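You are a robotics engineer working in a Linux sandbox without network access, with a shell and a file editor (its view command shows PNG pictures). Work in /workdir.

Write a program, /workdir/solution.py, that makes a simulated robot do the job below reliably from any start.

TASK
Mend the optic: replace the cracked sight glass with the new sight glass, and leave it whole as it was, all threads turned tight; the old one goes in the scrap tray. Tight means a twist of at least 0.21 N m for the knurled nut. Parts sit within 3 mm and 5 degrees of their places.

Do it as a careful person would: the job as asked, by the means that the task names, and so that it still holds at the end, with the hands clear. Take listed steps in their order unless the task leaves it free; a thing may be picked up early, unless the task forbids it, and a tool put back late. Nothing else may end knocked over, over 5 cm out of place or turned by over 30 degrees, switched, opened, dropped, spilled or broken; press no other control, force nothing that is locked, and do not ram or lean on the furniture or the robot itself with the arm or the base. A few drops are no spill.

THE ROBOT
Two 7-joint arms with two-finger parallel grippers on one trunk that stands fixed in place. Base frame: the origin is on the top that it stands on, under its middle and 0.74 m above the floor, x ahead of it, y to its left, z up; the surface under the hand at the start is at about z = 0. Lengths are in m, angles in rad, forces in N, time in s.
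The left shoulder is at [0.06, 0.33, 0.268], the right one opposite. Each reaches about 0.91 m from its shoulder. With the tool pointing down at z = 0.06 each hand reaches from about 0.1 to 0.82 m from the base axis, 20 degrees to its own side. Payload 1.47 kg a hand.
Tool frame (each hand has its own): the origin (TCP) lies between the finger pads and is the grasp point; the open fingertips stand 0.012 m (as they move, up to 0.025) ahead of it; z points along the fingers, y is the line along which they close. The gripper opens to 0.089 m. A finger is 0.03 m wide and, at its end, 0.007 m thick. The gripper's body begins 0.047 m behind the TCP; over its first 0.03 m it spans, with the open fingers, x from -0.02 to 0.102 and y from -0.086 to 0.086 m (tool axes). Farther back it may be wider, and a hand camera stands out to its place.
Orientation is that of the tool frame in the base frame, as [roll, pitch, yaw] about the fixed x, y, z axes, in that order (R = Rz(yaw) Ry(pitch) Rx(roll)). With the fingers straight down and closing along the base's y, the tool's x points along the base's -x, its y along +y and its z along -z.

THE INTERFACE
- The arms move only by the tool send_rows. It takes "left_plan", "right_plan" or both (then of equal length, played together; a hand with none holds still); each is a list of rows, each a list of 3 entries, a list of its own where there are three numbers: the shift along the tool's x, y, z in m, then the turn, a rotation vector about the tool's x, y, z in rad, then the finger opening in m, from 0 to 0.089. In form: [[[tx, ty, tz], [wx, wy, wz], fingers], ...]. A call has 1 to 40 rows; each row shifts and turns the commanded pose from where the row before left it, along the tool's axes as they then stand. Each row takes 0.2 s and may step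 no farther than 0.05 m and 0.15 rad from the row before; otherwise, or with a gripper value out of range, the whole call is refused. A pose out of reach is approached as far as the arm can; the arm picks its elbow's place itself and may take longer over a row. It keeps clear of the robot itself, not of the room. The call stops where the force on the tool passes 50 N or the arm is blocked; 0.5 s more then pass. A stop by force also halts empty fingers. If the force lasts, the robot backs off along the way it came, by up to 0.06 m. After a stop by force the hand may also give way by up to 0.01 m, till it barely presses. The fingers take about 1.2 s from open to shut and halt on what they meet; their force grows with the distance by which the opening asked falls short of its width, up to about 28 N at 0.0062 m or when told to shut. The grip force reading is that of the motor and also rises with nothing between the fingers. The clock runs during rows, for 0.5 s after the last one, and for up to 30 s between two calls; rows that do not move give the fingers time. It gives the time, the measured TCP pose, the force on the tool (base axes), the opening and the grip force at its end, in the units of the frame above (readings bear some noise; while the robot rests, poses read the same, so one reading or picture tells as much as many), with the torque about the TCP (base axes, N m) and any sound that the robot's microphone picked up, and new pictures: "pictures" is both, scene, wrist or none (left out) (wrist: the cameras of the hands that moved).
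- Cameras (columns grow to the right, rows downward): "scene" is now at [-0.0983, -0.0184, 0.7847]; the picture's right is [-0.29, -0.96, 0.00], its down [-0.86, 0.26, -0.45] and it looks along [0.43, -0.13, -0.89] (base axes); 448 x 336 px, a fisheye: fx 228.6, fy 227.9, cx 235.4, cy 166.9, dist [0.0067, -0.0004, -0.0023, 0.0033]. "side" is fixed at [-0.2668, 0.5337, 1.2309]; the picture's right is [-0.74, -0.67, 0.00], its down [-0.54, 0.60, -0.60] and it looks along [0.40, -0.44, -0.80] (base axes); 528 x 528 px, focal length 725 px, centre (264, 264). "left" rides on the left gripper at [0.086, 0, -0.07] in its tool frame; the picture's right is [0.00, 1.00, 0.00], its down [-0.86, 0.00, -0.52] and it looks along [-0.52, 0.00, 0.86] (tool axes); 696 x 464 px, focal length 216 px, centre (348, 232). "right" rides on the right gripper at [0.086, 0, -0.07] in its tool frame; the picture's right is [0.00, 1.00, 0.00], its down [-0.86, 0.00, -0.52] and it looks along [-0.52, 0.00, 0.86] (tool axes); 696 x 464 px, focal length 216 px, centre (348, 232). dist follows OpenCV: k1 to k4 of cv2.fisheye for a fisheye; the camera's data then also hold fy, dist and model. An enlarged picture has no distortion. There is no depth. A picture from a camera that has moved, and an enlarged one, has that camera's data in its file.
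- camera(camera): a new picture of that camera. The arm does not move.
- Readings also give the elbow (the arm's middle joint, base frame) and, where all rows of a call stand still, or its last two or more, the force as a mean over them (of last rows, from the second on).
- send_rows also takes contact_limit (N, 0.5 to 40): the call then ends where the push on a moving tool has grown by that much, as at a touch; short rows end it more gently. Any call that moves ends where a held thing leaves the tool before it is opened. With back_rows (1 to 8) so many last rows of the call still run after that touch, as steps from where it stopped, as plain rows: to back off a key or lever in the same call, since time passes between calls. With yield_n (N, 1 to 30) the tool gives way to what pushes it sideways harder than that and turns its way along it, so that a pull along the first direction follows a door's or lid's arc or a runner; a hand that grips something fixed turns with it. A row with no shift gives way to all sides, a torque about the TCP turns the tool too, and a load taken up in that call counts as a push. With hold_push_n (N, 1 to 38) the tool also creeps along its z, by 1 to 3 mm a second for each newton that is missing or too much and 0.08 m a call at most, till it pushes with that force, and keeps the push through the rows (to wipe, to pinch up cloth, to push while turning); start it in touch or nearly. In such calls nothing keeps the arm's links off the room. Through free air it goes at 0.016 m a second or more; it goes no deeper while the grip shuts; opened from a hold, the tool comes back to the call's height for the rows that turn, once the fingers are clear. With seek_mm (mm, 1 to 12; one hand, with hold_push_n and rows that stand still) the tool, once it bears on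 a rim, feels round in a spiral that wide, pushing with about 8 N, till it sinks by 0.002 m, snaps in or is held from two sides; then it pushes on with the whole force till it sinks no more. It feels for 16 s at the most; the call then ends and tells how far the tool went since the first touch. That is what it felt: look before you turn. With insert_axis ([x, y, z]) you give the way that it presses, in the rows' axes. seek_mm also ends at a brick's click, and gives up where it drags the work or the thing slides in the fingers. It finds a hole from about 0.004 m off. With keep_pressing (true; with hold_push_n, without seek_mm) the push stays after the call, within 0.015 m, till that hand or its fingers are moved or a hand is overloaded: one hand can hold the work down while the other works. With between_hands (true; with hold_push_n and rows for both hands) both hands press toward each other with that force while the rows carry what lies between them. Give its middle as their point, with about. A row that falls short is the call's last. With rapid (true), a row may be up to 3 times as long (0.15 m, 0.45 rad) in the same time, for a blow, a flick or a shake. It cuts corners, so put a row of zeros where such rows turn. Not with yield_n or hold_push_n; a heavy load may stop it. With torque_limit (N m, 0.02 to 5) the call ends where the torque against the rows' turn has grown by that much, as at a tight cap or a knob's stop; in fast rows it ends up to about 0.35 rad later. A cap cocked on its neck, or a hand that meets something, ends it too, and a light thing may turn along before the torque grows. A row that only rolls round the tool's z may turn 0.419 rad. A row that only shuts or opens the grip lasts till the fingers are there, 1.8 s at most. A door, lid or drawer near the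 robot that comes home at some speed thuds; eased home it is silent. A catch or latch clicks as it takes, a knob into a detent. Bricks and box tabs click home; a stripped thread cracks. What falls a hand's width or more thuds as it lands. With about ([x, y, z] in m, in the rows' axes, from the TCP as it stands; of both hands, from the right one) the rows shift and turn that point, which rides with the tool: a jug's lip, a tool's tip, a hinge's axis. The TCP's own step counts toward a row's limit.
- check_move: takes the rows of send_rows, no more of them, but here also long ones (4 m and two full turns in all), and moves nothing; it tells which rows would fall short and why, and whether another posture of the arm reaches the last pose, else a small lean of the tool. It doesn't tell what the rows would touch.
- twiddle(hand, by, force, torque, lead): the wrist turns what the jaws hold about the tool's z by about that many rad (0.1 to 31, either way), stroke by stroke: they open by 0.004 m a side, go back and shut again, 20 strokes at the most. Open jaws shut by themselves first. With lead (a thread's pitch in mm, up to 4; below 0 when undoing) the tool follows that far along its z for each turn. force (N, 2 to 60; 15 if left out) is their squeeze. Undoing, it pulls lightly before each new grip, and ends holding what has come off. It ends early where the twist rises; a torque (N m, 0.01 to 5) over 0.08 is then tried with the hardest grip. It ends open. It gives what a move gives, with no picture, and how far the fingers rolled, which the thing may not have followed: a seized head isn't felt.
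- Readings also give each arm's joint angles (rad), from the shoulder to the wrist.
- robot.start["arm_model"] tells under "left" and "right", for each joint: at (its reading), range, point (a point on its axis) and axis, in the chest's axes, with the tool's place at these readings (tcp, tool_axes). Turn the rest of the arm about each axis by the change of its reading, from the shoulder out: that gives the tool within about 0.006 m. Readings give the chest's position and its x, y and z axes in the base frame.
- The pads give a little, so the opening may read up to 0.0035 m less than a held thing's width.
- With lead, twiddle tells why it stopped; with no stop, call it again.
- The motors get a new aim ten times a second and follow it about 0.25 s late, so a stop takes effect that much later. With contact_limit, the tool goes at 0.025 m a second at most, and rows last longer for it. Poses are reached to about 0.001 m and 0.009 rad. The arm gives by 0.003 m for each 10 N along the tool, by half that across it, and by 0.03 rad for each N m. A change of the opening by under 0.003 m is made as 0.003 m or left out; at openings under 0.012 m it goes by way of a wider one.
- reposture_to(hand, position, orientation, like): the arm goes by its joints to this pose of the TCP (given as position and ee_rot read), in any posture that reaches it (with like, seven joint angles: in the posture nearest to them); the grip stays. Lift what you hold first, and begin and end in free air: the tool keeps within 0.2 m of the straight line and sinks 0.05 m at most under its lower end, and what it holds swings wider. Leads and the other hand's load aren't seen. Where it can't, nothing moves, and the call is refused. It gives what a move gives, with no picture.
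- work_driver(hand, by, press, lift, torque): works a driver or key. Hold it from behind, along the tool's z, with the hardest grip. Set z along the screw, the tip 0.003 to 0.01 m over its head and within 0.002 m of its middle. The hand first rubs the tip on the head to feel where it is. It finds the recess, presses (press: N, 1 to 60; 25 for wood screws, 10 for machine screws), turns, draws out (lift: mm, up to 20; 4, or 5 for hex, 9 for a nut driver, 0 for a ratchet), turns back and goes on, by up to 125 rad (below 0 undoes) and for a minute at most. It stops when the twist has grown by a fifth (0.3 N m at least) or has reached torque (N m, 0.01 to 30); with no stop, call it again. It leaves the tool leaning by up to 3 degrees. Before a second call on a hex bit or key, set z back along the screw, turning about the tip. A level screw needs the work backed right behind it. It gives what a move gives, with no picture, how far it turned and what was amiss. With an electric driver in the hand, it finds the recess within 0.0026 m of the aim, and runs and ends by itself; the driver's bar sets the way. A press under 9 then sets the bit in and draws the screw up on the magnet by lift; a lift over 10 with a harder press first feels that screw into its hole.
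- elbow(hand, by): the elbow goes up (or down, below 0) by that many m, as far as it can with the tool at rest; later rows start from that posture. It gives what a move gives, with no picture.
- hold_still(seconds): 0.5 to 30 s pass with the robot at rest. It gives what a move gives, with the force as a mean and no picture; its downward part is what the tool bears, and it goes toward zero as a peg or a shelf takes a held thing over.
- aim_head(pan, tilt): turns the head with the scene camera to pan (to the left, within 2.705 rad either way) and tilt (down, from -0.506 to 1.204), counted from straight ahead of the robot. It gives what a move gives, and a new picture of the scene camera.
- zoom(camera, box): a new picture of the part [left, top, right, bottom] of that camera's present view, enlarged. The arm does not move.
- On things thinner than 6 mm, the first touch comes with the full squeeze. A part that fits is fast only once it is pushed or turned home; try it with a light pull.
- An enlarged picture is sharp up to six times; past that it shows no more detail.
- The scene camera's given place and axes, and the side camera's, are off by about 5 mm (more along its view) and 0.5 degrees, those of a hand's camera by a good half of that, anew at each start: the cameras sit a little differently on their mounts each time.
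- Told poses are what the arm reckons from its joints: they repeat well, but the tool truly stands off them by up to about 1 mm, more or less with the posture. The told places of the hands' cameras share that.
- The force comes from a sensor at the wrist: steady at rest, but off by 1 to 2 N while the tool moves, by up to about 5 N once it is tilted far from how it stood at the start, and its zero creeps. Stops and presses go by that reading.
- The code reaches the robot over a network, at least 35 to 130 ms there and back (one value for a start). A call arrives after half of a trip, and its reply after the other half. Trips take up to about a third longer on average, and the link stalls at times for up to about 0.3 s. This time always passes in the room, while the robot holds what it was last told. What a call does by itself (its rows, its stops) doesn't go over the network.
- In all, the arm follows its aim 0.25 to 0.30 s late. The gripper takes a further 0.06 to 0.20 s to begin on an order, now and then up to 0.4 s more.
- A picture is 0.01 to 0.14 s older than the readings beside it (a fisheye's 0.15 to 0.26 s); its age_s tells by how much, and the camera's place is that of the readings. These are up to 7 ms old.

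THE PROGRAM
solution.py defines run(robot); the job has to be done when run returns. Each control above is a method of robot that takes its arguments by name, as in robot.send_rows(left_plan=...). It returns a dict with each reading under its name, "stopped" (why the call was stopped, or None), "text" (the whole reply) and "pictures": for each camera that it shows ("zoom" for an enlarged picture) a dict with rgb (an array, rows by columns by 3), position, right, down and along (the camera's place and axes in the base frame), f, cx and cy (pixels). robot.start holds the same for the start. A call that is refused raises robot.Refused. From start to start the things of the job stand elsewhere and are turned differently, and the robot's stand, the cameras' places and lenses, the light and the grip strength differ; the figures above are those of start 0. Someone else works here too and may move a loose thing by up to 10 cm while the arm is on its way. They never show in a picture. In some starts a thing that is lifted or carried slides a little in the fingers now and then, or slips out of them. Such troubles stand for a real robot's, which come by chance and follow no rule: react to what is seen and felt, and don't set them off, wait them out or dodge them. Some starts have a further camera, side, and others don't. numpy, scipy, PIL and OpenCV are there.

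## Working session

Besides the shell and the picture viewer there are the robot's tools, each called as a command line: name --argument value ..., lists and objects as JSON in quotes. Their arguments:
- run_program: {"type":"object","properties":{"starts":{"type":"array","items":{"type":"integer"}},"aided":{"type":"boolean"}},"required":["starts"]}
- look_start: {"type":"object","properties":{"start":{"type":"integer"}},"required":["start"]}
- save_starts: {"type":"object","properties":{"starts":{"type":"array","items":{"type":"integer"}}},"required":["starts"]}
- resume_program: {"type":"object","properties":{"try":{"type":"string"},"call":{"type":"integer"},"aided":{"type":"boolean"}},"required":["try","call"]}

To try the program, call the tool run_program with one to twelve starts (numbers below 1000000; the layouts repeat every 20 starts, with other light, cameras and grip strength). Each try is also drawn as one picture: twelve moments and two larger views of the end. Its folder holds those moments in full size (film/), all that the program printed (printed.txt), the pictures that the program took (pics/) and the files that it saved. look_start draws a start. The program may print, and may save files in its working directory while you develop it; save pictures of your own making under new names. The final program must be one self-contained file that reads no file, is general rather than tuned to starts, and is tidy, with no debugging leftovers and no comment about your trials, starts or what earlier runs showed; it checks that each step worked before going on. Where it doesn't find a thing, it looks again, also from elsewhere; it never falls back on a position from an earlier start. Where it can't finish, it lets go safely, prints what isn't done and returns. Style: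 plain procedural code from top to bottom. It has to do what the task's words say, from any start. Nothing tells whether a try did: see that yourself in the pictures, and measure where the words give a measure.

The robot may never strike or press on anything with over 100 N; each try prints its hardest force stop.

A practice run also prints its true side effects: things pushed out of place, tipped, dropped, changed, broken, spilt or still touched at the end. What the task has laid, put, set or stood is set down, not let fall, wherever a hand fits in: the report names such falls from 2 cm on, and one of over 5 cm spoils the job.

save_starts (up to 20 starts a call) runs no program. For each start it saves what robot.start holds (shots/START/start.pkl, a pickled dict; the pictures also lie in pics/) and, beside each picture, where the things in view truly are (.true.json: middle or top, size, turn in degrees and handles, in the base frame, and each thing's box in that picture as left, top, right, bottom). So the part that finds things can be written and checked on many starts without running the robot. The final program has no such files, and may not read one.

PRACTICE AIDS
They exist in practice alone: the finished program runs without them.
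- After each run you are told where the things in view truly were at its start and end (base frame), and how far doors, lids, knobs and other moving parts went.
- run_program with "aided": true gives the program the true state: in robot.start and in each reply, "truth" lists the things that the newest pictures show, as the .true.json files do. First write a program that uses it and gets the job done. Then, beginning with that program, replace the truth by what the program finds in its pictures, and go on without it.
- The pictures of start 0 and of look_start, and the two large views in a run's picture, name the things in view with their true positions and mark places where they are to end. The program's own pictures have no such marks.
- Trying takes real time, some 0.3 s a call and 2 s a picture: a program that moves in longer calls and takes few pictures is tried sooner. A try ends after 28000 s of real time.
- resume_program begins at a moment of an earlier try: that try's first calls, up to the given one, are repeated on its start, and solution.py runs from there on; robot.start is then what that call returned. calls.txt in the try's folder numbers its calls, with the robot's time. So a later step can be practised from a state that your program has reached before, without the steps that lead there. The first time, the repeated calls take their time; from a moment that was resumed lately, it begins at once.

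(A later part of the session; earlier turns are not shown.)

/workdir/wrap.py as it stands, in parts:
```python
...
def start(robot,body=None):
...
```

```bash
cd /workdir; sed -n 330,900p prog.py
```

```text
    def sample(offset):
        at = (pixels + offset * normals).astype(np.float32)
        return cv2.remap(channel(pic, colour), at, None, cv2.INTER_LINEAR, borderValue=np.nan)

    value = sample(0) - np.maximum(sample(-5), sample(5)) if kind == "line" else sample(-1.5) - sample(1.5)
    return np.nan_to_num(np.abs(value) if kind == "any" else value) / contrast


def best_shift(pic, outlines, reach):
    """The shift in pixels, up to reach, at which all outlines together match the picture best."""
    steps = np.arange(-(reach // 2), reach // 2 + 1) * 2
    shifts = box(steps, steps, [0])[:, :2]
    score = sum(np.tanh(strength(pic, mark, pixels + shifts[:, None], normals) / 2).mean(1)
                for mark, _, pixels, normals in outlines)
    return shifts[score.argmax()]


def nearest_edges(pic, mark, pixels, normals, reach):
    """The nearest strong edge along each normal, and how far it can be trusted."""
    offsets = np.linspace(-reach, reach, 4 * reach + 1)
    value = strength(pic, mark, pixels[:, None] + offsets[:, None] * normals[:, None], normals[:, None])
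    best = np.argmax((value * np.exp(-0.5 * (offsets / reach) ** 2))[:, 1:-1], 1) + 1
    before, peak, after = (value[np.arange(len(best)), best + d] for d in (-1, 0, 1))
    shift = offsets[best] + 0.25 * np.clip((before - after) / np.minimum(before - 2 * peak + after, -1e-9), -1, 1)
    return pixels + shift[:, None] * normals, np.clip(peak - 0.3, 0, 1)


def fit(pics, name, start, spread, slack, axes=np.eye(3), lens_spread=(0,) * 6):
    """Fits a part's marks to pictures, from a start that is off by up to slack.

    spread tells how far the part may shift and turn along the axes. Gives the part's pose, the share
    of each mark that the pictures bear out, and the camera's correction.
    """
    spread = np.r_[spread, lens_spread]
    free = spread > 0
    middle = middle_of(name, start)

    def unpack(x):
        change = np.zeros(12)
        change[free] = x * spread[free]
        turn = rot(axes @ change[3:6])
        return pose(middle + axes @ change[:3] - turn @ middle, turn) @ start, S.lens + change[6:]

    def outlines_in(pic, frame, lens):
        for mark in PARTS[name].marks:
            mix, normals = trace(project(pic, apply(frame, mark[0]), lens))
            yield mark, mix @ mark[0], project(pic, apply(frame, mix @ mark[0]), lens), normals

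    def misses(x):
        frame, lens = unpack(x)
        return np.array([np.sum((project(pic, apply(frame, points), lens) - edges) * normals, 1)
                         for pic, points, normals, edges, _ in matches])

    def cost(x):
        scaled = misses(x) / max(0.7, reach / 5)
        soft = scaled if reach == 10 else np.sign(scaled) * np.sqrt(np.log1p(scaled ** 2))
        return np.r_[(trust * soft).ravel(), x]

    x = np.zeros(free.sum())
    for reach in (10, 8, 5, 3, 3):
        matches = []
        for pic in pics:
            outlines, shift = list(outlines_in(pic, *unpack(x))), 0
            if reach == 10:
                shift = best_shift(pic, outlines, min(160, int(slack * pic["f"] / np.linalg.norm(middle - pic["position"]))))
            matches += [(pic, points, normals, *nearest_edges(pic, mark, pixels + shift, normals, reach))
                        for mark, points, pixels, normals in outlines]
        trust = np.array([match[4] for match in matches])
        x = least_squares(cost, x, max_nfev=12).x
    support = np.mean((np.abs(misses(x)) < 2) & (trust > 0.4), 1).reshape(len(pics), -1).mean(0)
    frame, lens = unpack(x)
    return frame, support, lens


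# ---------------------------------------------------------------- moving

def tool_of(reply):
    return pose(reply["left_position"], Rotation.from_euler("xyz", reply["left_ee_rot"]).as_matrix())


def take_reading(reply):
    S.reading, S.tool = reply, tool_of(reply)


def rows_along(tools):
    steps = [np.linalg.inv(a) @ b for a, b in zip(tools, tools[1:])]
    return [[step[:3, 3].tolist(), rotvec(step[:3, :3]).tolist(), S.opening] for step in steps]


def play(rows, **limits):
    """Plays rows and tells whether they were stopped."""
    for first in range(0, len(rows), 40):
        take_reading(S.robot.send_rows(left_plan=rows[first:first + 40], **limits))
        if S.held and S.reading["left_gripper_width"] < max(S.opening + 0.001, PARTS[S.held].width - 0.006):
            name, S.held = S.held, None
            raise Mishap(f"the {name} slipped out of the fingers")
        if S.reading["stopped"]:
            return True
    return False


def still(count=1):
    return [[[0, 0, 0], [0, 0, 0], S.opening]] * count


def set_fingers(opening):
    S.opening = float(opening)
    play(still())


def move(*goals):
    """Moves through free air, straight from goal to goal."""
    tools = [S.tool]
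    for goal in goals:
        tools += between(tools[-1], goal, 0.035, 0.14)[1:]
    play(rows_along(tools) + still())
    if np.linalg.norm(S.tool[:3, 3] - goals[-1][:3, 3]) > 0.006:
        raise Mishap("the arm did not get where it was sent")


def feel(by, limit, step=0.004):
    """Goes straight up or down and tells whether it met something."""
    return play(rows_along(between(S.tool, raised(S.tool, by), step, 0.14)), contact_limit=limit)


def route(goal):
    """Up, across at the lowest clear height, and down."""
    for height in np.arange(max(S.tool[2, 3], goal[2, 3]), 0.5, 0.015):
        corners = [at_height(S.tool, height), at_height(goal, height)]
        if clearances(between(*corners, 0.02, 0.2), max(S.opening, 0.04)).min() > 0.012:
            return corners + [goal]
    raise Mishap("there is no clear way")


def travel(goal):
    move(*route(goal))


def reachable(goal):
    tools = [S.tool]
    for corner in route(goal):
        tools += between(tools[-1], corner, 0.2, 1.0)[1:]
    return "every row is in reach" in S.robot.check_move(left_plan=rows_along(tools))["text"]


def best_of(tools, width, skip):
    """Of several tool poses, one in reach that leaves the hand room, with the wrist near yaw 0."""
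    gaps = clearances(tools, width, skip)
    merit = np.minimum(gaps, 0.015) - 0.001 * np.abs([heading(tool[:3, :3] @ FLIP) for tool in tools])
    for k in np.argsort(-merit):
        if gaps[k] > 0.002 and reachable(tools[k]):
            return tools[k]
    raise Mishap("the hand has no room there")


def take_up_stations():
    """Swings the right arm aside and brings the left one into its working posture."""
    for hand, position, yaw, like in (("right", [0.15, -0.75, 0.45], -2.3, [-1.25, 0, 0, 1.7, 0, 1.5, -2.1]),
                                      ("left", [0.33, 0.15, 0.42], 0.0, [1.1, -0.5, -0.4, 1.95, -0.2, 1.65, -2.4])):
        rise = max(0.0, 0.43 - S.reading[hand + "_position"][2])
        S.robot.send_rows(**{hand + "_plan": [[[0, 0, -rise / 5], [0, 0, 0], S.opening]] * 5})
        angles = Rotation.from_matrix(hand_down(position, yaw)[:3, :3]).as_euler("xyz").tolist()
        take_reading(S.robot.reposture_to(hand=hand, position=position, orientation=angles, like=like))


# ---------------------------------------------------------------- finding things

ON_TABLE = (0.005, 0.005, 0, 0, 0, 0)
ANY_HEIGHT = (0.005, 0.005, 0.005, 0, 0, 0)


def middle_of(name, frame):
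    return apply(frame, np.array([0, 0, PARTS[name].height / 2]))


def convincing(name, support):
    return support.mean() > 0.3


def sight(name, guess, spread=ON_TABLE):
    """The pose of a part that stands near a guess, or None."""
    pic = close_up(middle_of(name, guess), 0.045)
    if name == "head":
        spread = (*spread[:5], 0.1)
    frame, support, _ = fit([pic], name, guess, spread, 0.012)
    return frame if convincing(name, support) else None


def search(name):
    """Looks for a part on the table, from one lookout after another."""
    for lookout in LOOKOUTS:
        if np.linalg.norm(S.tool[:3, 3] - (*lookout, LOOKOUT_HEIGHT)) > 0.01:
            travel(hand_down([*lookout, LOOKOUT_HEIGHT]))
        chart = np.max([likeness(pic, name, 0) for pic in tiles()], 0)
        for place in peaks(chart, 0.25):
            frame = sight(name, pose([*place, 0], S.where.get(name, pose())[:3, :3]))
            if frame is not None:
                S.where[name] = frame
                return
    raise Mishap(f"the {name} is nowhere to be seen")


def spot_optic(pic):
    """The optic is the cork over a blue plate."""
    mask = open_view(pic, [])
    chart = patches(pic, mask, "blue", 0.1, 0.008, 0.1) * patches(pic, mask, "tan", 0.1, 0.168, 0.025)
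    for place in peaks(chart, 0.15):
        guess = upright([*place, NUT.seat])
        frame, support, _ = fit([close_up(middle_of("nut", guess), 0.045)], "nut", guess, ANY_HEIGHT, 0.02)
        if support.min() > 0.4:
            return upright([*place, 0])
    return None


def survey():
    """Finds the leaflet, the tray and, roughly, the optic."""
    for lookout in LOOKOUTS:
        move(hand_down([*lookout, LOOKOUT_HEIGHT]))
        pic = overview()
        if lookout == LOOKOUTS[0]:
            S.white = np.median(pic["rgb"][40:240, 100:-100].reshape(-1, 3), 0) / 128
        for name, spot in (("leaflet", spot_leaflet), ("tray", spot_tray), ("optic", spot_optic)):
            frame = spot(pic) if name not in S.where else None
            if frame is not None:
                S.where[name] = frame
        if {"leaflet", "tray", "optic"} <= set(S.where):
            return
    raise Mishap("the optic, the tray or the leaflet is nowhere to be seen")


def calibrate():
    """Looks at the cork from several sides; that gives the optic's axis and how the camera truly sits."""
    nut = at_height(S.where["optic"], NUT.seat)
    pics = []
    for offset, height, yaw in (((0.03, 0.04), 0.28, 0), ((-0.02, -0.04), 0.28, 0), ((0, 0), 0.28, 1.5),
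                                ((0, 0), 0.28, 3), ((0, 0), 0.215, 3), ((0, 0), 0.215, 1.5), ((0, 0), 0.215, 0)):
        move(hand_down([*(nut[:2, 3] + offset), height], yaw))
        pics.append(close_up(middle_of("nut", nut), 0.04))
    for slack in (0.018, 0.012, 0.006):
        nut, support, S.lens = fit(pics, "nut", nut, ON_TABLE, slack, lens_spread=(0.004,) * 3 + (0.006,) * 3)
    if support.mean() < 0.6:
        raise Mishap("the views of the cork do not agree")
    S.where["optic"] = at_height(nut, 0)
    for name in ("nut", "head", "seal", "old glass"):
        S.where[name] = at_height(nut, PARTS[name].seat)


# ---------------------------------------------------------------- taking and placing parts

def wide_open(name):
    return PARTS[name].width + 0.02


def on_optic(name):
    offset = S.where[name][:3, 3] - S.where["optic"][:3, 3]
    return np.linalg.norm(offset[:2]) < 0.01 and offset[2] > 0.05


def grasp_for(name):
    frame = S.where[name]
    position = frame[:3, 3] + (0, 0, PARTS[name].grip)
    yaws = YAWS
    if name == "head":
        yaws = [heading(frame[:3, :3] @ rot([0, 0, k * np.pi / 2])) for k in range(4)]
    return best_of([hand_down(position, yaw) for yaw in yaws], wide_open(name), PARTS if on_optic(name) else [name])


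def centred_on(name):
    """The tool over the middle of a part that stands between the open fingers."""
    frame = S.where[name]
    yaw = heading(S.tool[:3, :3] @ FLIP)
    if name == "head":
        yaw += (heading(frame[:3, :3]) - yaw + np.pi / 4) % (np.pi / 2) - np.pi / 4
    return hand_down(frame[:3, 3] + (0, 0, PARTS[name].grip), yaw)


def look_again(name):
    frame = sight(name, S.where[name])
    if frame is None:
        raise Mishap(f"the {name} is not where it was")
    S.where[name] = frame


def reach_for(name):
    """Brings the open fingers round a part, looking at it on the way."""
    set_fingers(wide_open(name))
    grasp = grasp_for(name)
    hover = max(grasp[2, 3] + 0.05, ROD_TOP + 0.035 if on_optic(name) else 0)
    travel(at_height(grasp, hover))
    look_again(name)
    grasp = centred_on(name)
    move(at_height(grasp, hover))
    if feel(grasp[2, 3] - S.tool[2, 3], 5):
        raise Mishap(f"the fingers met something on their way round the {name}")
    look_again(name)
    move(centred_on(name))


def close_on(name):
    part = PARTS[name]
    set_fingers(part.width - part.squeeze)
    if abs(S.reading["left_gripper_width"] - part.width) > 0.004:
        raise Mishap(f"the fingers did not close on the {name}")


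def hold(name):
    S.held, S.grip = name, np.linalg.inv(S.tool) @ S.where[name]


def lift_off():
    """Draws the held part straight up, off the rod or the table."""
    height = ROD_TOP + 0.015 if on_optic(S.held) else S.where[S.held][2, 3] + 0.015
    if feel(height - (S.tool @ S.grip)[2, 3], 15):
        raise Mishap(f"the {S.held} does not come free")


def pick(name):
    reach_for(name)
    if name == "head" and S.head_yaw is None:
        S.head_yaw = heading(S.where[name][:3, :3])
    if name == "nut" and on_optic(name):
        unscrew_nut()
    else:
        close_on(name)
    hold(name)
    lift_off()


def look_in_hand():
    """Measures how the held part sits between the fingers."""
    name = S.held
    pic = close_up(middle_of(name, S.tool @ S.grip), 0.04)
    squash = min(1, (S.reading["left_gripper_width"] + 0.0003) / SEAL.width) if name == "seal" else 1
    hand = S.tool @ np.diag([1, squash, 1, 1])
    spread = (0.004, 0.001, 0.004, 0, 0.1, 0.01 if name == "head" else 0)
    frame, support, _ = fit([pic], name, hand @ S.grip, spread, 0.008, S.tool[:3, :3])
    if convincing(name, support):
        S.grip = np.linalg.inv(hand) @ frame


def tool_for(goal):
    """The tool pose that puts the held part at a goal."""
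    return goal @ np.linalg.inv(S.grip)


def bring(goal):
    """Moves the held part to a goal close by, and corrects by sight."""
    move(tool_for(goal))
    for _ in range(5):
        look_in_hand()
        error = np.linalg.inv(S.tool) @ tool_for(goal)
        shift, turn = error[:3, 3], rotvec(error[:3, :3])
        if np.linalg.norm(shift[:2]) < 0.0005 and abs(shift[2]) < 0.0015 and np.linalg.norm(turn) < 0.015:
            break
        share = 1 if np.linalg.norm(shift) > 0.002 else 0.6
        move(S.tool @ pose(share * shift, rot(share * turn)))


def best_goal(position, skip):
    """The held part upright at a position, turned so that the hand has room."""
    turn = heading((S.tool @ S.grip)[:3, :3]) - heading(S.tool[:3, :3] @ FLIP)
    tools = [tool_for(upright(position, yaw + turn)) for yaw in YAWS]
    return best_of(tools, wide_open(S.held), skip) @ S.grip


def let_go():
    name, S.held = S.held, None
    S.where[name] = S.tool @ S.grip
    set_fingers(wide_open(name))
    return name


def set_down(goal):
    """Stands the held part on the table or in the tray, by touch."""
    travel(tool_for(raised(goal, 0.04)))
    look_in_hand()
    move(tool_for(raised(goal, 0.035)))
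    if feel(-0.03, 4) or not feel(-0.01, 3, 0.0015):
        raise Mishap(f"the {S.held} did not come to stand where it should")
    name = let_go()
    S.where[name] = at_height(S.where[name], goal[2, 3])
    move(raised(S.tool, 0.05))


def free_spot(name):
    """The place nearest to the optic where a part can wait with room for the hand all round."""
    hulls = [ConvexHull(solid[:, :2]).equations for solid in solids([name])]
    spots = TABLE[::10, ::10].reshape(-1, 2)
    gaps = np.min([(spots @ hull[:, :2].T + hull[:, 2]).max(1) for hull in hulls], 0)
    spots = spots[gaps > 0.055]
    for spot in spots[np.argsort(np.linalg.norm(spots - S.where["optic"][:2, 3], axis=1))]:
        tool = hand_down([*spot, PARTS[name].grip])
        if clearances([tool], wide_open(name), [name])[0] > 0.02 and reachable(tool):
            return spot
    raise Mishap(f"there is no room for the {name} on the table")


def put_aside():
    set_down(best_goal([*free_spot(S.held), 0], []))


def put_in_tray():
    travel(hand_down([S.where["tray"][0, 3] + 0.02, S.where["tray"][1, 3], 0.25]))
    tray = spot_tray(overview())
    if tray is not None:
        S.where["tray"] = tray
    set_down(best_goal([*S.where["tray"][:2, 3], TRAY_FLOOR], ["tray"]))


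def lower_onto_optic(depth):
    """Threads the held part over the rod and lowers it till its underside rests at that height."""
    name = S.held
    axis = S.where["optic"][:2, 3]
    if name == "head":
        goal = upright([*axis, depth], S.head_yaw)
    else:
        goal = best_goal([*axis, depth], PARTS.keys() | {"optic"})
    travel(tool_for(at_height(goal, ROD_TOP + 0.015)))
    look_in_hand()
    bring(at_height(goal, PARTS[name].entry))
    for _ in range(3):
        feel(depth - 0.003 - (S.tool @ S.grip)[2, 3], 5, 0.002)
        if (S.tool @ S.grip)[2, 3] < depth + 0.002:
            return
        play(still(2), hold_push_n=5, seek_mm=3)
        if (S.tool @ S.grip)[2, 3] < depth + 0.002:
            return
    raise Mishap(f"the {name} does not go down to its seat")


def put_back():
    lower_onto_optic(PARTS[S.held].seat)
    name = let_go()
    frame = sight(name, at_height(S.where[name], PARTS[name].seat), (0.003, 0.003, 0.003, 0, 0, 0))
    move(at_height(S.tool, ROD_TOP + 0.035))


# ---------------------------------------------------------------- the nut

def roll(angle, pace, lead=PITCH, **limits):
    """Turns the tool about its own axis, following the thread; above 0 tightens."""
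    count = int(abs(angle) / pace) + 1
    return play([[[0, 0, angle / count * lead / (2 * np.pi)], [0, 0, angle / count], S.opening]] * count, **limits)


def roll_room(way):
    """How far the wrist can still turn, tightening (1) or undoing (-1)."""
    joint, yaw = S.reading["left_joint angles"][6], heading(S.tool[:3, :3] @ FLIP)
    low, high = S.robot.start["arm_model"]["left"]["range"][6]
    return max(0.0, min(joint - low - 0.15, yaw + 1.1) if way > 0 else min(high - joint - 0.15, 4.7 - yaw))


def new_grip(way):
    """Lets go of the nut, winds the wrist back and grips it again."""
    set_fingers(0.042)
    roll(-way * roll_room(-way), 0.41, lead=0)
    play(still())
    look_at_nut()
    move(centred_on("nut"))
    close_on("nut")


def look_at_nut():
    frame = sight("nut", S.where["nut"], (0.001, 0.001, 0.003, 0, 0, 0))
    if frame is None:
        raise Mishap("the nut is not on the rod")
    S.where["nut"] = frame


def twist():
    """The tightening torque that the hand applies."""
    return S.reading["left_ft_torque"][2]


def unscrew_nut():
    for _ in range(14):
        new_grip(-1)
        angle = roll_room(-1)
        roll(-angle, 0.41)
        S.where["nut"] = raised(S.where["nut"], angle * PITCH / (2 * np.pi))
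        if S.where["nut"][2, 3] > THREAD_START - 0.0012:
            start = S.tool[2, 3]
            if not feel(0.007, 4, 0.001):
                S.where["nut"] = raised(S.where["nut"], S.tool[2, 3] - start)
                return
    raise Mishap("the nut does not come off")


def screw_on_nut():
    lower_onto_optic(THREAD_START)
    let_go()
    for _ in range(16):
        new_grip(1)
        start = heading(S.tool[:3, :3] @ FLIP)
        seated = roll(roll_room(1), 0.2, torque_limit=0.1)
        S.where["nut"] = raised(S.where["nut"], (heading(S.tool[:3, :3] @ FLIP) - start) * PITCH / (2 * np.pi))
        if seated:
            if roll(min(1.0, roll_room(1)), 0.03, torque_limit=max(0.05, 0.33 - abs(twist()))):
                break
    else:
        raise Mishap("the nut does not come tight")
    set_fingers(wide_open("nut"))
    look_at_nut()


# ---------------------------------------------------------------- the job

def transfer(name, place):
    """Picks a part up and hands it to place(); after a mishap it finds the part again and starts anew."""
    for _ in range(3):
        try:
            pick(name)
            return place()
        except Mishap as mishap:
            print(f"Trying again: {mishap}.")
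            if S.held:
                raise
            set_fingers(wide_open(name))
            move(at_height(S.tool, 0.22))
            overview()
            search(name)
    raise Mishap(f"the {name} could not be moved")


def run(robot):
    S.robot, S.white, S.lens, S.mounts = robot, np.ones(3), np.zeros(6), []
    S.where, S.held, S.grip, S.opening, S.head_yaw = {"robot": pose()}, None, None, 0.089, None
    take_reading(robot.start)
    take_up_stations()
    survey()
    calibrate()
    search("new glass")
    for name in ("nut", "head", "seal"):
        transfer(name, put_aside)
    transfer("old glass", put_in_tray)
    for name in ("new glass", "seal", "head"):
        transfer(name, put_back)
    transfer("nut", screw_on_nut)
    move(raised(S.tool, 0.15))
```

```bash
cd /workdir; cat wrap.py; cat lg.sh; cat off.py
```

```text
# dev wrapper: logs every call, compares with truth when aided, saves fits
import sys,os,time,pickle,traceback,json
sys.path.insert(0,'/workdir')
import importlib, numpy as np, cv2
import prog as P
importlib.reload(P)
np.set_printoptions(precision=1,suppress=True,linewidth=250,sign=' ')
NAMES={'nut':'knurled nut','head':'optic head','seal':'top seal','old glass':'cracked sight glass','new glass':'new sight glass','tray':'scrap tray','leaflet':'leaflet'}
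class W: pass
w=W(); w.n=0; w.truth={}; w.fits=[]; w.t=0; w.depth=0; w.log=None; w.tn={}
def log(*a):
    print(*a,file=w.log); w.log.flush()
def upd(r):
    t=r.get('truth')
    if isinstance(t,dict): t=t.get('things',t)
    for x in t or []:
        o=w.truth.get(x['name'])
        if o and 'centre' in x and x['name']!='cork' and NAMES.get(getattr(P.S,'held',None))!=x['name'] and np.linalg.norm(np.subtract(x['centre'],o['centre']))>0.004 :
            log('      TRUTH moved',x['name'],o['centre'],'->',x['centre'],'yaw',o['yaw'],x['yaw'],'tilt',x['tilt'])
        w.truth[x['name']]=x; w.tn[x['name']]=w.n
class R:
    def __init__(s,robot):
        s.robot=robot; s.start=robot.start; s.Refused=robot.Refused; upd(robot.start)
    def __getattr__(s,k):
        f=getattr(s.robot,k)
        def g(**kw):
            w.n+=1
            try: r=f(**kw)
            except s.Refused as e:
                log(f'  #{w.n} {k} REFUSED',e); raise
            w.t=r.get('time_s',w.t)
            if k in('send_rows','reposture_to','hold_still'):
                R_=P.Rotation.from_euler('xyz',r['left_ee_rot']).as_matrix()
                yaw=P.heading(R_@P.FLIP)
                extra=[l[:230] for l in r['text'].split('\n') if not l.startswith(('left_','right_','chest','head pan','time_s','stopped in')) and 'joints allow' not in l and l.strip()]
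                o={a:b for a,b in kw.items() if 'plan' not in a and k=='send_rows'}
                log(f"  #{w.n} t={w.t:.0f} {k[:4]}{len(kw.get('left_plan',[]))} {o or ''} p={np.array(r['left_position'])*1000} yaw={yaw:.2f} lean={np.degrees(R_[:2,2])} F={r['left_contact_force']} Tz={r['left_ft_torque'][2]} w={r['left_gripper_width']*1000:.1f} g={r['left_finger_force']}",('STOP '+r['stopped'][:200]) if r['stopped'] else '',extra or '')
                if k=='reposture_to': log('     joints',r['left_joint angles'],r['right_joint angles'])
            elif k=='check_move':
                if 'every row is in reach' not in r['text']: log(f'  #{w.n} check:',r['text'][:160].replace('\n',' '))
            for p in (r.get('pictures') or {}).values(): p['n']=w.n
            upd(r)
            return r
        return g
def err(name,frame):
    x=w.truth.get(NAMES.get(name))
    if not x: return ''
    c=P.middle_of(name,frame) if name in P.PARTS else frame[:3,3]
    if name=='nut': c=P.apply(frame,np.array([0,0,0.019]))
    return f"err={(c-x['centre'])*1000} (tilt {x['tilt']} yaw {x['yaw']}{'' if w.tn[x['name']]==w.n else ' stale'})"
def desc(frame):
    return f"at={frame[:3,3]*1000} yaw={np.degrees(P.heading(frame[:3,:3])):.1f} lean={np.degrees(frame[:2,2])}"
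def slim(p): return {k:(cv2.imencode('.png',v)[1] if k=='rgb' else v) for k,v in p.items() if k in('rgb','position','right','down','along','f','cx','cy','n')}
def hook():
    fit=P.fit
    def fit2(pics,name,start,spread,*a,**k):
        out=fit(pics,name,start,spread,*a,**k)
        log(f"    fit#{pics[-1].get('n')} {name} {desc(out[0])} d={(out[0][:3,3]-start[:3,3])*1000} sup={np.round(out[1]*100).astype(int)} {err(name,out[0])}",('lens',out[2]*1000) if len(pics)>1 else '')
        w.fits.append(dict(n=[p.get('n') for p in pics],cams=[{k:v for k,v in p.items() if k in('position','right','down','along','f','cx','cy','n')} for p in pics],name=name,start=start,spread=spread,a=a,k=k,out=out,lens=P.S.lens.copy(),white=P.S.white,truth=w.truth.get(NAMES[name]),held=P.S.held,tool=P.S.tool.copy(),where=dict(P.S.where)))
        return out
    P.fit=fit2
    skip=set('rot rotvec pose upright hand_down at_height raised apply heading between ring drum box block glass hand_points solids clearances camera_of project channel zoom overview close_up tiles on_plane open_view averaged patches circles likeness trace find_edges fit take_reading rows_along play still set_fingers move feel route travel reachable middle_of convincing sight wide_open on_optic centred_on tool_for roll roll_room twist run stack_at look_again hold look_in_hand look_at_nut strength best_shift nearest_edges camera_of note_camera tool_of cross lean_of angle_between levelled seat_of'.split())
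    for k,f in list(vars(P).items()):
        if type(f).__name__=='function' and f.__module__=='prog' and k not in skip:
            def mk(k,f):
                def g(*a,**kw):
                    args=[x if isinstance(x,(str,int,float)) else getattr(x,'__name__','') for x in a]
                    if k!='peaks': log('>'*(w.depth+1),k,*args)
                    w.depth+=1
                    try: out=f(*a,**kw)
                    except P.Mishap as e:
                        if not getattr(e,'seen',0): log('!!! MISHAP in',k,e); e.seen=1
                        raise
                    finally: w.depth-=1
                    if k=='peaks':
                        if len(a)<3: log('    peaks',[(tuple(np.round(p,3).tolist()),round(float(a[0][np.unravel_index(np.linalg.norm(P.TABLE-p,axis=2).argmin(),a[0].shape)]),2)) for p in out],'max',a[0].max())
                    elif isinstance(out,np.ndarray): log('    =',k,desc(out) if out.shape==(4,4) else out*1000)
                    if k.startswith('spot_'):
                        x=w.truth.get(NAMES.get(k[5:])); log('    truth',x and (x['centre'],x['yaw']))
                    return out
                g.__name__=k
                return g
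            setattr(P,k,mk(k,f))
def start(robot,body=None):
    w.log=open('log.txt','w'); hook(); t0=time.process_time()
    r=R(robot)
    try: (body or P.run)(r)
    except Exception as e:
        log(traceback.format_exc()); print('EXC',repr(e)[:200])
    log('END',w.n,w.t,'cpu',time.process_time()-t0)
    pickle.dump(w.fits,open('fits.pkl','wb'))
    pickle.dump({k:v for k,v in vars(P.S).items() if k not in('robot','reading')},open('state.pkl','wb'))
    print('calls',w.n,'t',w.t)
#!/bin/bash
# lg.sh run from to : compact log between call numbers
awk -v a=$2 -v b=$3 '{ if (match($0,/#[0-9]+/)) n=substr($0,RSTART+1,RLENGTH-1)+0; if (n>=a && n<=b) print }' runs/$1/log.txt | sed -E 's/ +/ /g; s/\[ /[/g; s/ \]/]/g; s/contact_limit/cl/; s/torque_limit/tl/; s/\(tilt 0 yaw [-0-9.]+\)//; s/lean=\[-?0\.[0-9]? -?0\.[0-9]?\] //; s/ g=0\.[0-9]//' | cut -c1-${4:-190}
# offline helpers
import json,glob,pickle,cv2,numpy as np,prog as P
np.set_printoptions(precision=1,suppress=True,linewidth=250,sign=' ')
S=P.S
def fits(run): return pickle.load(open(f'{run}/fits.pkl','rb'))
_idx={}
def pic(run,cam):
    if run not in _idx: _idx[run]=[(f,json.load(open(f))) for f in sorted(glob.glob(f"{run}/pics/*.json")) if 'true' not in f and ('zoom' in f or 'left' in f)]
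    f=min(_idx[run],key=lambda e:abs(e[1]['cx']-cam['cx'])+abs(e[1]['cy']-cam['cy'])+abs(e[1]['f']-cam['f'])+1000*np.abs(np.subtract(e[1]['position'],cam['position'])).sum()+1e-3*abs(int(e[0].split('/')[-1][:3])-cam['n']))[0]
    return dict(cam,rgb=cv2.imread(f[:-4]+'png')[...,::-1].copy())
def setup(F):
    S.white=F['white']; S.lens=F['lens']; S.where=dict(F['where']); S.held=F['held']; S.tool=F['tool']
def draw(p,name,frame,col=(0,255,0),im=None):
    im=p['rgb'].copy() if im is None else im
    for m in P.PARTS[name].marks:
        uv=P.project(p,P.apply(frame,m[0])); mix,_=P.trace(uv)
        for q in mix@uv: cv2.circle(im,(int(round(q[0])),int(round(q[1]))),1,col,-1)
    return im
def sheet(ims,path='v/a.png',cols=3,scale=0.66):
    L=[cv2.resize(i,None,fx=scale,fy=scale,interpolation=cv2.INTER_AREA) for i in ims]
    while len(L)%cols: L.append(0*L[0])
    cv2.imwrite(path,np.vstack([np.hstack(L[i:i+cols]) for i in range(0,len(L),cols)])[...,::-1])
def show(run,ns,path='v/a.png',cols=3,scale=0.66):
    ims=[]
    for F in fits(run):
        if F['n'][-1] in ns and len(F['n'])==1:
            setup(F); im=draw(pic(run,F['cams'][0]),F['name'],F['out'][0]); cv2.putText(im,str(F['n'][0]),(5,25),0,0.9,(255,255,0),2); ims.append(im)
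    sheet(ims,path,cols,scale)
if __name__=='__main__':
    import sys
    show(sys.argv[1],[int(a) for a in sys.argv[2:]])
```

```bash
cd /workdir; grep -n "TRUTH moved" runs/015_*/log.txt | cut -c1-220; echo; grep -n -B12 -A3 "TRUTH moved leaflet" runs/015_start49/log.txt | cut -c1-260
```

```text
runs/015_start40/log.txt:125:      TRUTH moved knurled nut [0.305, 0.07, 0.166] -> [0.305, 0.071, 0.174] yaw 104.0 104.0 tilt 0
runs/015_start41/log.txt:124:      TRUTH moved knurled nut [0.255, 0.12, 0.166] -> [0.256, 0.122, 0.173] yaw 3.0 3.0 tilt 0
runs/015_start41/log.txt:256:      TRUTH moved new sight glass [0.357, 0.032, 0.019] -> [0.364, 0.095, 0.019] yaw -107.0 -105.0 tilt 0
runs/015_start43/log.txt:134:      TRUTH moved knurled nut [0.305, 0.22, 0.166] -> [0.307, 0.221, 0.175] yaw 120.0 120.0 tilt 0
runs/015_start44/log.txt:134:      TRUTH moved knurled nut [0.305, 0.22, 0.166] -> [0.307, 0.222, 0.174] yaw 117.0 116.0 tilt 0
runs/015_start45/log.txt:124:      TRUTH moved knurled nut [0.205, 0.12, 0.166] -> [0.206, 0.121, 0.173] yaw -7.0 -8.0 tilt 0
runs/015_start46/log.txt:124:      TRUTH moved knurled nut [0.305, 0.17, 0.166] -> [0.307, 0.17, 0.175] yaw -74.0 -74.0 tilt 0
runs/015_start47/log.txt:133:      TRUTH moved knurled nut [0.205, 0.22, 0.166] -> [0.206, 0.221, 0.174] yaw -10.0 -10.0 tilt 0
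runs/015_start48/log.txt:124:      TRUTH moved knurled nut [0.255, 0.17, 0.166] -> [0.256, 0.17, 0.173] yaw -78.0 -78.0 tilt 0
runs/015_start49/log.txt:134:      TRUTH moved knurled nut [0.205, 0.17, 0.166] -> [0.207, 0.171, 0.173] yaw 171.0 171.0 tilt 0
runs/015_start49/log.txt:196:      TRUTH moved leaflet [0.422, 0.298, 0.133] -> [0.44, 0.302, 0.133] yaw -83.0 -84.0 tilt 0
runs/015_start49/log.txt:200:      TRUTH moved leaflet [0.441, 0.302, 0.133] -> [0.449, 0.304, 0.133] yaw -84.0 -85.0 tilt 0

184-  #132 check: left hand would fall short: row 2, 3, 4 (row 2: the arm would meet the robot's body; short by 0.011 m and 0.0 rad; another posture of the arm reaches the last p
185-  #133 check: left hand would fall short: row 2, 3, 4 (row 2: the arm would meet the robot's body; short by 0.033 m and 0.0 rad; another posture of the arm reaches the last p
186-  #134 check: left hand would fall short: row 2, 3, 4 (row 2: the arm would meet the robot's body; short by 0.057 m and 0.0 rad; another posture of the arm reaches the last p
187-  #135 check: left hand would fall short: row 2, 3, 4 (row 2: the arm would meet the robot's body; short by 0.035 m and 0.0 rad; another posture of the arm reaches the last p
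188-  #136 check: left hand would fall short: row 2, 3, 4 (row 2: the arm would meet the robot's body; short by 0.058 m and 0.0 rad; another posture of the arm reaches the last p
189-    = free_spot [420. -10.]
190->>> best_goal  
191->>>> best_of  0.062 
192-    = best_of at=[419.9  -9.9  26.9] yaw=180.0 lean=[ 0.  -0.2]
193-    = best_goal at=[420. -10.   0.] yaw=-0.3 lean=[-0. -0.]
194->>> set_down 
195-  #139 t=187 send15  p=[420.3  -9.9  66.4] yaw=0.00 lean=[ 0.  -0.2] F=[-0.3, 0.6, -0.4] Tz=0.01 w=42.1 g=27.8  
196:      TRUTH moved leaflet [0.422, 0.298, 0.133] -> [0.44, 0.302, 0.133] yaw -83.0 -84.0 tilt 0
197-    fit#140 head at=[420.1  -9.3  39.6] yaw=0.1 lean=[ 0.2  0. ] d=[-0.3  0.5 -0.1] sup=[  81  100  100] err=[ 0.1  0.7  0.6] (tilt 0 yaw -90.0) 
198-  #141 t=188 send2  p=[420.6 -10.8  62.4] yaw=-0.00 lean=[-0.  -0.2] F=[0.0, 0.3, -0.5] Tz=0.0 w=42.1 g=27.9  
199-  #142 t=190 send8 {'contact_limit': 4} p=[420.5 -11.2  32.2] yaw=-0.00 lean=[-0.  -0.2] F=[-0.2, 0.7, -0.6] Tz=0.0 w=42.1 g=27.7  ['the left forearm leant on something, up to 5 N']
200:      TRUTH moved leaflet [0.441, 0.302, 0.133] -> [0.449, 0.304, 0.133] yaw -84.0 -85.0 tilt 0
201-  #143 t=192 send7 {'contact_limit': 3} p=[420.5 -11.5  27.1] yaw=-0.00 lean=[-0.  -0.2] F=[-0.5, 0.3, 0.4] Tz=0.01 w=42.1 g=28.0 STOP stopped in row 7 (left hand): the force on the tool changed by as much as was asked; the commanded pose now lies on the r
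202->>>> let_go
203-  #144 t=194 send1  p=[420.6 -11.4  27.1] yaw=-0.00 lean=[-0.  -0.2] F=[-0.2, 0.4, -0.1] Tz=0.0 w=62.1 g=0.1  
```

```bash
cd /workdir; ls runs/015_start49 runs/015_start49/film; grep -h "leant\|touch" runs/015_*/log.txt | sed -E 's/.*(\[.the [^]]*\]).*/\1/' | sort | uniq -c | sort -rn | head; python3 - <<'E'
import pickle,glob
d=pickle.load(open('shots/9/start.pkl','rb'))
print(d.keys())
import pprint
pprint.pprint(d['arm_model']['left'])
E
for s in 0 1 2 3 4 5 6 7 8 9 10 11 12 13 14 15 16 17 18 19; do python3 - <<E
import json,glob
t={}
for f in glob.glob('shots/$s/pics/*.true.json'):
    d=json.load(open(f)); d=d.get('things',d) if isinstance(d,dict) else d
    for x in d: t[x['name']]=x
print($s,' | '.join(f"{k}:{[round(v,3) for v in x.get('centre',x.get('top',[0,0]))[:2]]} {x.get('yaw')}" for k,x in sorted(t.items()) if k in('leaflet','scrap tray','new sight glass','optic head')), [k for k in t if k not in ('leaflet','scrap tray','new sight glass','optic head','cork','knurled nut','top seal','cracked sight glass')])
E
done
```

```text
runs/015_start49:
calls.txt
film
film.png
fits.pkl
log.txt
pics
printed.txt
solution.py
state.pkl

runs/015_start49/film:
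00_0s.png
01_27s.png
02_52s.png
03_76s.png
04_98s.png
05_124s.png
06_160s.png
07_200s.png
08_250s.png
09_311s.png
10_390s.png
11_479s.png
      2 ['the left forearm leant on something, up to 5 N']
      1 ['the left tool went since the first touch: [0.0021, 0.0005, -0.0053]
      1 ['the left tool went since the first touch: [0.0011, 0.0004, -0.0201]
      1 ['the left tool went since the first touch: [-0.0006, -0.0005, -0.001]
      1 ['the left tool went since the first touch: [-0.0005, 0.0003, -0.0027]
      1 ['the left tool went since the first touch: [-0.0004, 0.0005, -0.0198]
      1 ['the left tool went since the first touch: [-0.0004, 0.0004, -0.0026]
      1 ['the left tool went since the first touch: [-0.0004, 0.0001, -0.0114]
      1 ['the left tool went since the first touch: [-0.0003, 0.0008, 0.0]
      1 ['the left tool went since the first touch: [-0.0003, 0.0002, 0.0001]
dict_keys(['stopped', 'text', 'time_s', 'left_position', 'left_ee_rot', 'left_contact_force', 'left_ft_torque', 'left_gripper_width', 'left_finger_force', 'left_joint angles', 'left_elbow', 'right_position', 'right_ee_rot', 'right_contact_force', 'right_ft_torque', 'right_gripper_width', 'right_finger_force', 'right_joint angles', 'right_elbow', 'chest position', 'chest axes', 'head pan, tilt', 'pictures', 'arm_model'])
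{'at': [-0.69132, -0.51732, 0.10751, 1.98304, 0.05358, 1.67325, 2.5494],
 'axis': [[0.0, 0.0, -1.0],
          [-0.6375, 0.7704, 0.0],
          [0.381, 0.3153, -0.8692],
          [-0.562, 0.8254, 0.0531],
          [-0.8253, -0.5553, -0.1023],
          [-0.5583, 0.8297, -0.0003],
          [-0.0002, 0.0002, 1.0]],
 'point': [[0.06, 0.33, 0.0],
           [0.06, 0.33, 0.0],
           [-0.0516, 0.2376, 0.2547],
           [-0.0131, 0.2622, 0.2805],
           [0.2653, 0.4446, 0.3925],
           [0.2653, 0.4446, 0.3925],
           [0.3284, 0.487, 0.2955]],
 'range': [[-3.05433, 3.05433],
           [-2.02458, 2.05949],
           [-3.05433, 3.05433],
           [-0.05236, 3.15905],
           [-3.05433, 3.05433],
           [-1.65806, 3.10669],
           [-3.05433, 3.05433]],
 'slides': [False, False, False, False, False, False, False],
 'tcp': [0.3284, 0.487, 0.1457],
 'tool_axes': [[-1.0, 0.0, -0.0002],
               [0.0, 1.0, -0.0002],
               [0.0002, -0.0002, -1.0]]}
0 leaflet:[0.484, 0.187] -83.0 | new sight glass:[0.255, -0.089] 91.0 | optic head:[0.305, 0.07] -90.0 | scrap tray:[0.28, -0.231] 153.0 ['optic scrap']
1 leaflet:[0.517, 0.065] -87.0 | new sight glass:[0.357, 0.032] -107.0 | optic head:[0.255, 0.12] -90.0 | scrap tray:[0.284, -0.099] -94.0 ['optic scrap']
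2 leaflet:[0.447, 0.213] -84.0 | new sight glass:[0.257, 0.063] -4.0 | optic head:[0.255, 0.22] -90.0 | scrap tray:[0.156, -0.059] -53.0 ['optic scrap']
3 leaflet:[0.562, 0.196] -77.0 | new sight glass:[0.352, 0.068] -107.0 | optic head:[0.305, 0.22] -90.0 | scrap tray:[0.319, -0.071] 3.0 ['optic scrap']
4 new sight glass:[0.215, 0.198] 83.0 | optic head:[0.305, 0.22] -90.0 ['optic scrap']
5 leaflet:[0.427, 0.075] -102.0 | new sight glass:[0.094, 0.148] 41.0 | optic head:[0.205, 0.12] -90.0 ['optic scrap']
6 leaflet:[0.545, 0.217] -81.0 | new sight glass:[0.365, 0.022] 42.0 | optic head:[0.305, 0.17] -90.0 ['optic scrap']
7 leaflet:[0.447, 0.189] -87.0 | new sight glass:[0.289, 0.053] -28.0 | optic head:[0.205, 0.22] -90.0 | scrap tray:[0.149, 0.038] 75.0 ['optic scrap', 'clamp bar']
8 leaflet:[0.513, 0.276] -98.0 | new sight glass:[0.348, 0.171] -169.0 | optic head:[0.255, 0.17] -90.0 | scrap tray:[0.202, 0.0] -80.0 ['optic scrap']
9 leaflet:[0.422, 0.298] -83.0 | new sight glass:[0.152, -0.01] 59.0 | optic head:[0.205, 0.17] -90.0 | scrap tray:[0.29, -0.007] -9.0 ['optic scrap', 'clamp bar']
10 leaflet:[0.503, 0.161] -93.0 | new sight glass:[0.238, 0.007] 140.0 | optic head:[0.255, 0.17] -90.0 ['optic scrap']
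11 leaflet:[0.473, 0.176] -103.0 | new sight glass:[0.289, 0.081] 73.0 | optic head:[0.205, 0.17] -90.0 | scrap tray:[0.189, -0.063] -154.0 ['optic scrap', 'clamp bar']
12 leaflet:[0.531, 0.275] -89.0 | new sight glass:[0.349, 0.083] -113.0 | optic head:[0.255, 0.17] -90.0 ['optic scrap']
13 leaflet:[0.527, 0.184] -78.0 | new sight glass:[0.188, 0.162] -131.0 | optic head:[0.255, 0.07] -90.0 | scrap tray:[0.235, -0.177] -130.0 ['optic scrap']
14 leaflet:[0.481, 0.361] -77.0 | new sight glass:[0.393, 0.049] -165.0 | optic head:[0.255, 0.27] -90.0 | scrap tray:[0.167, -0.101] -109.0 ['optic scrap']
15 leaflet:[0.524, 0.199] -94.0 | new sight glass:[0.182, -0.034] 148.0 | optic head:[0.305, 0.07] -90.0 | scrap tray:[0.325, -0.176] 84.0 ['optic scrap']
16 leaflet:[0.595, 0.151] -97.0 | new sight glass:[0.429, 0.161] 28.0 | optic head:[0.305, 0.17] -90.0 | scrap tray:[0.144, 0.051] -105.0 ['optic scrap', 'clamp bar']
17 leaflet:[0.568, 0.141] -82.0 | new sight glass:[0.397, 0.154] 69.0 | optic head:[0.305, 0.22] -90.0 | scrap tray:[0.267, -0.002] -91.0 ['optic scrap', 'clamp bar']
18 leaflet:[0.48, 0.206] -79.0 | new sight glass:[0.106, 0.075] 106.0 | optic head:[0.205, 0.17] -90.0 ['optic scrap', 'clamp bar']
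19 leaflet:[0.447, -0.024] -98.0 | new sight glass:[0.232, -0.067] -126.0 | optic head:[0.205, 0.07] -90.0 ['optic scrap']
```

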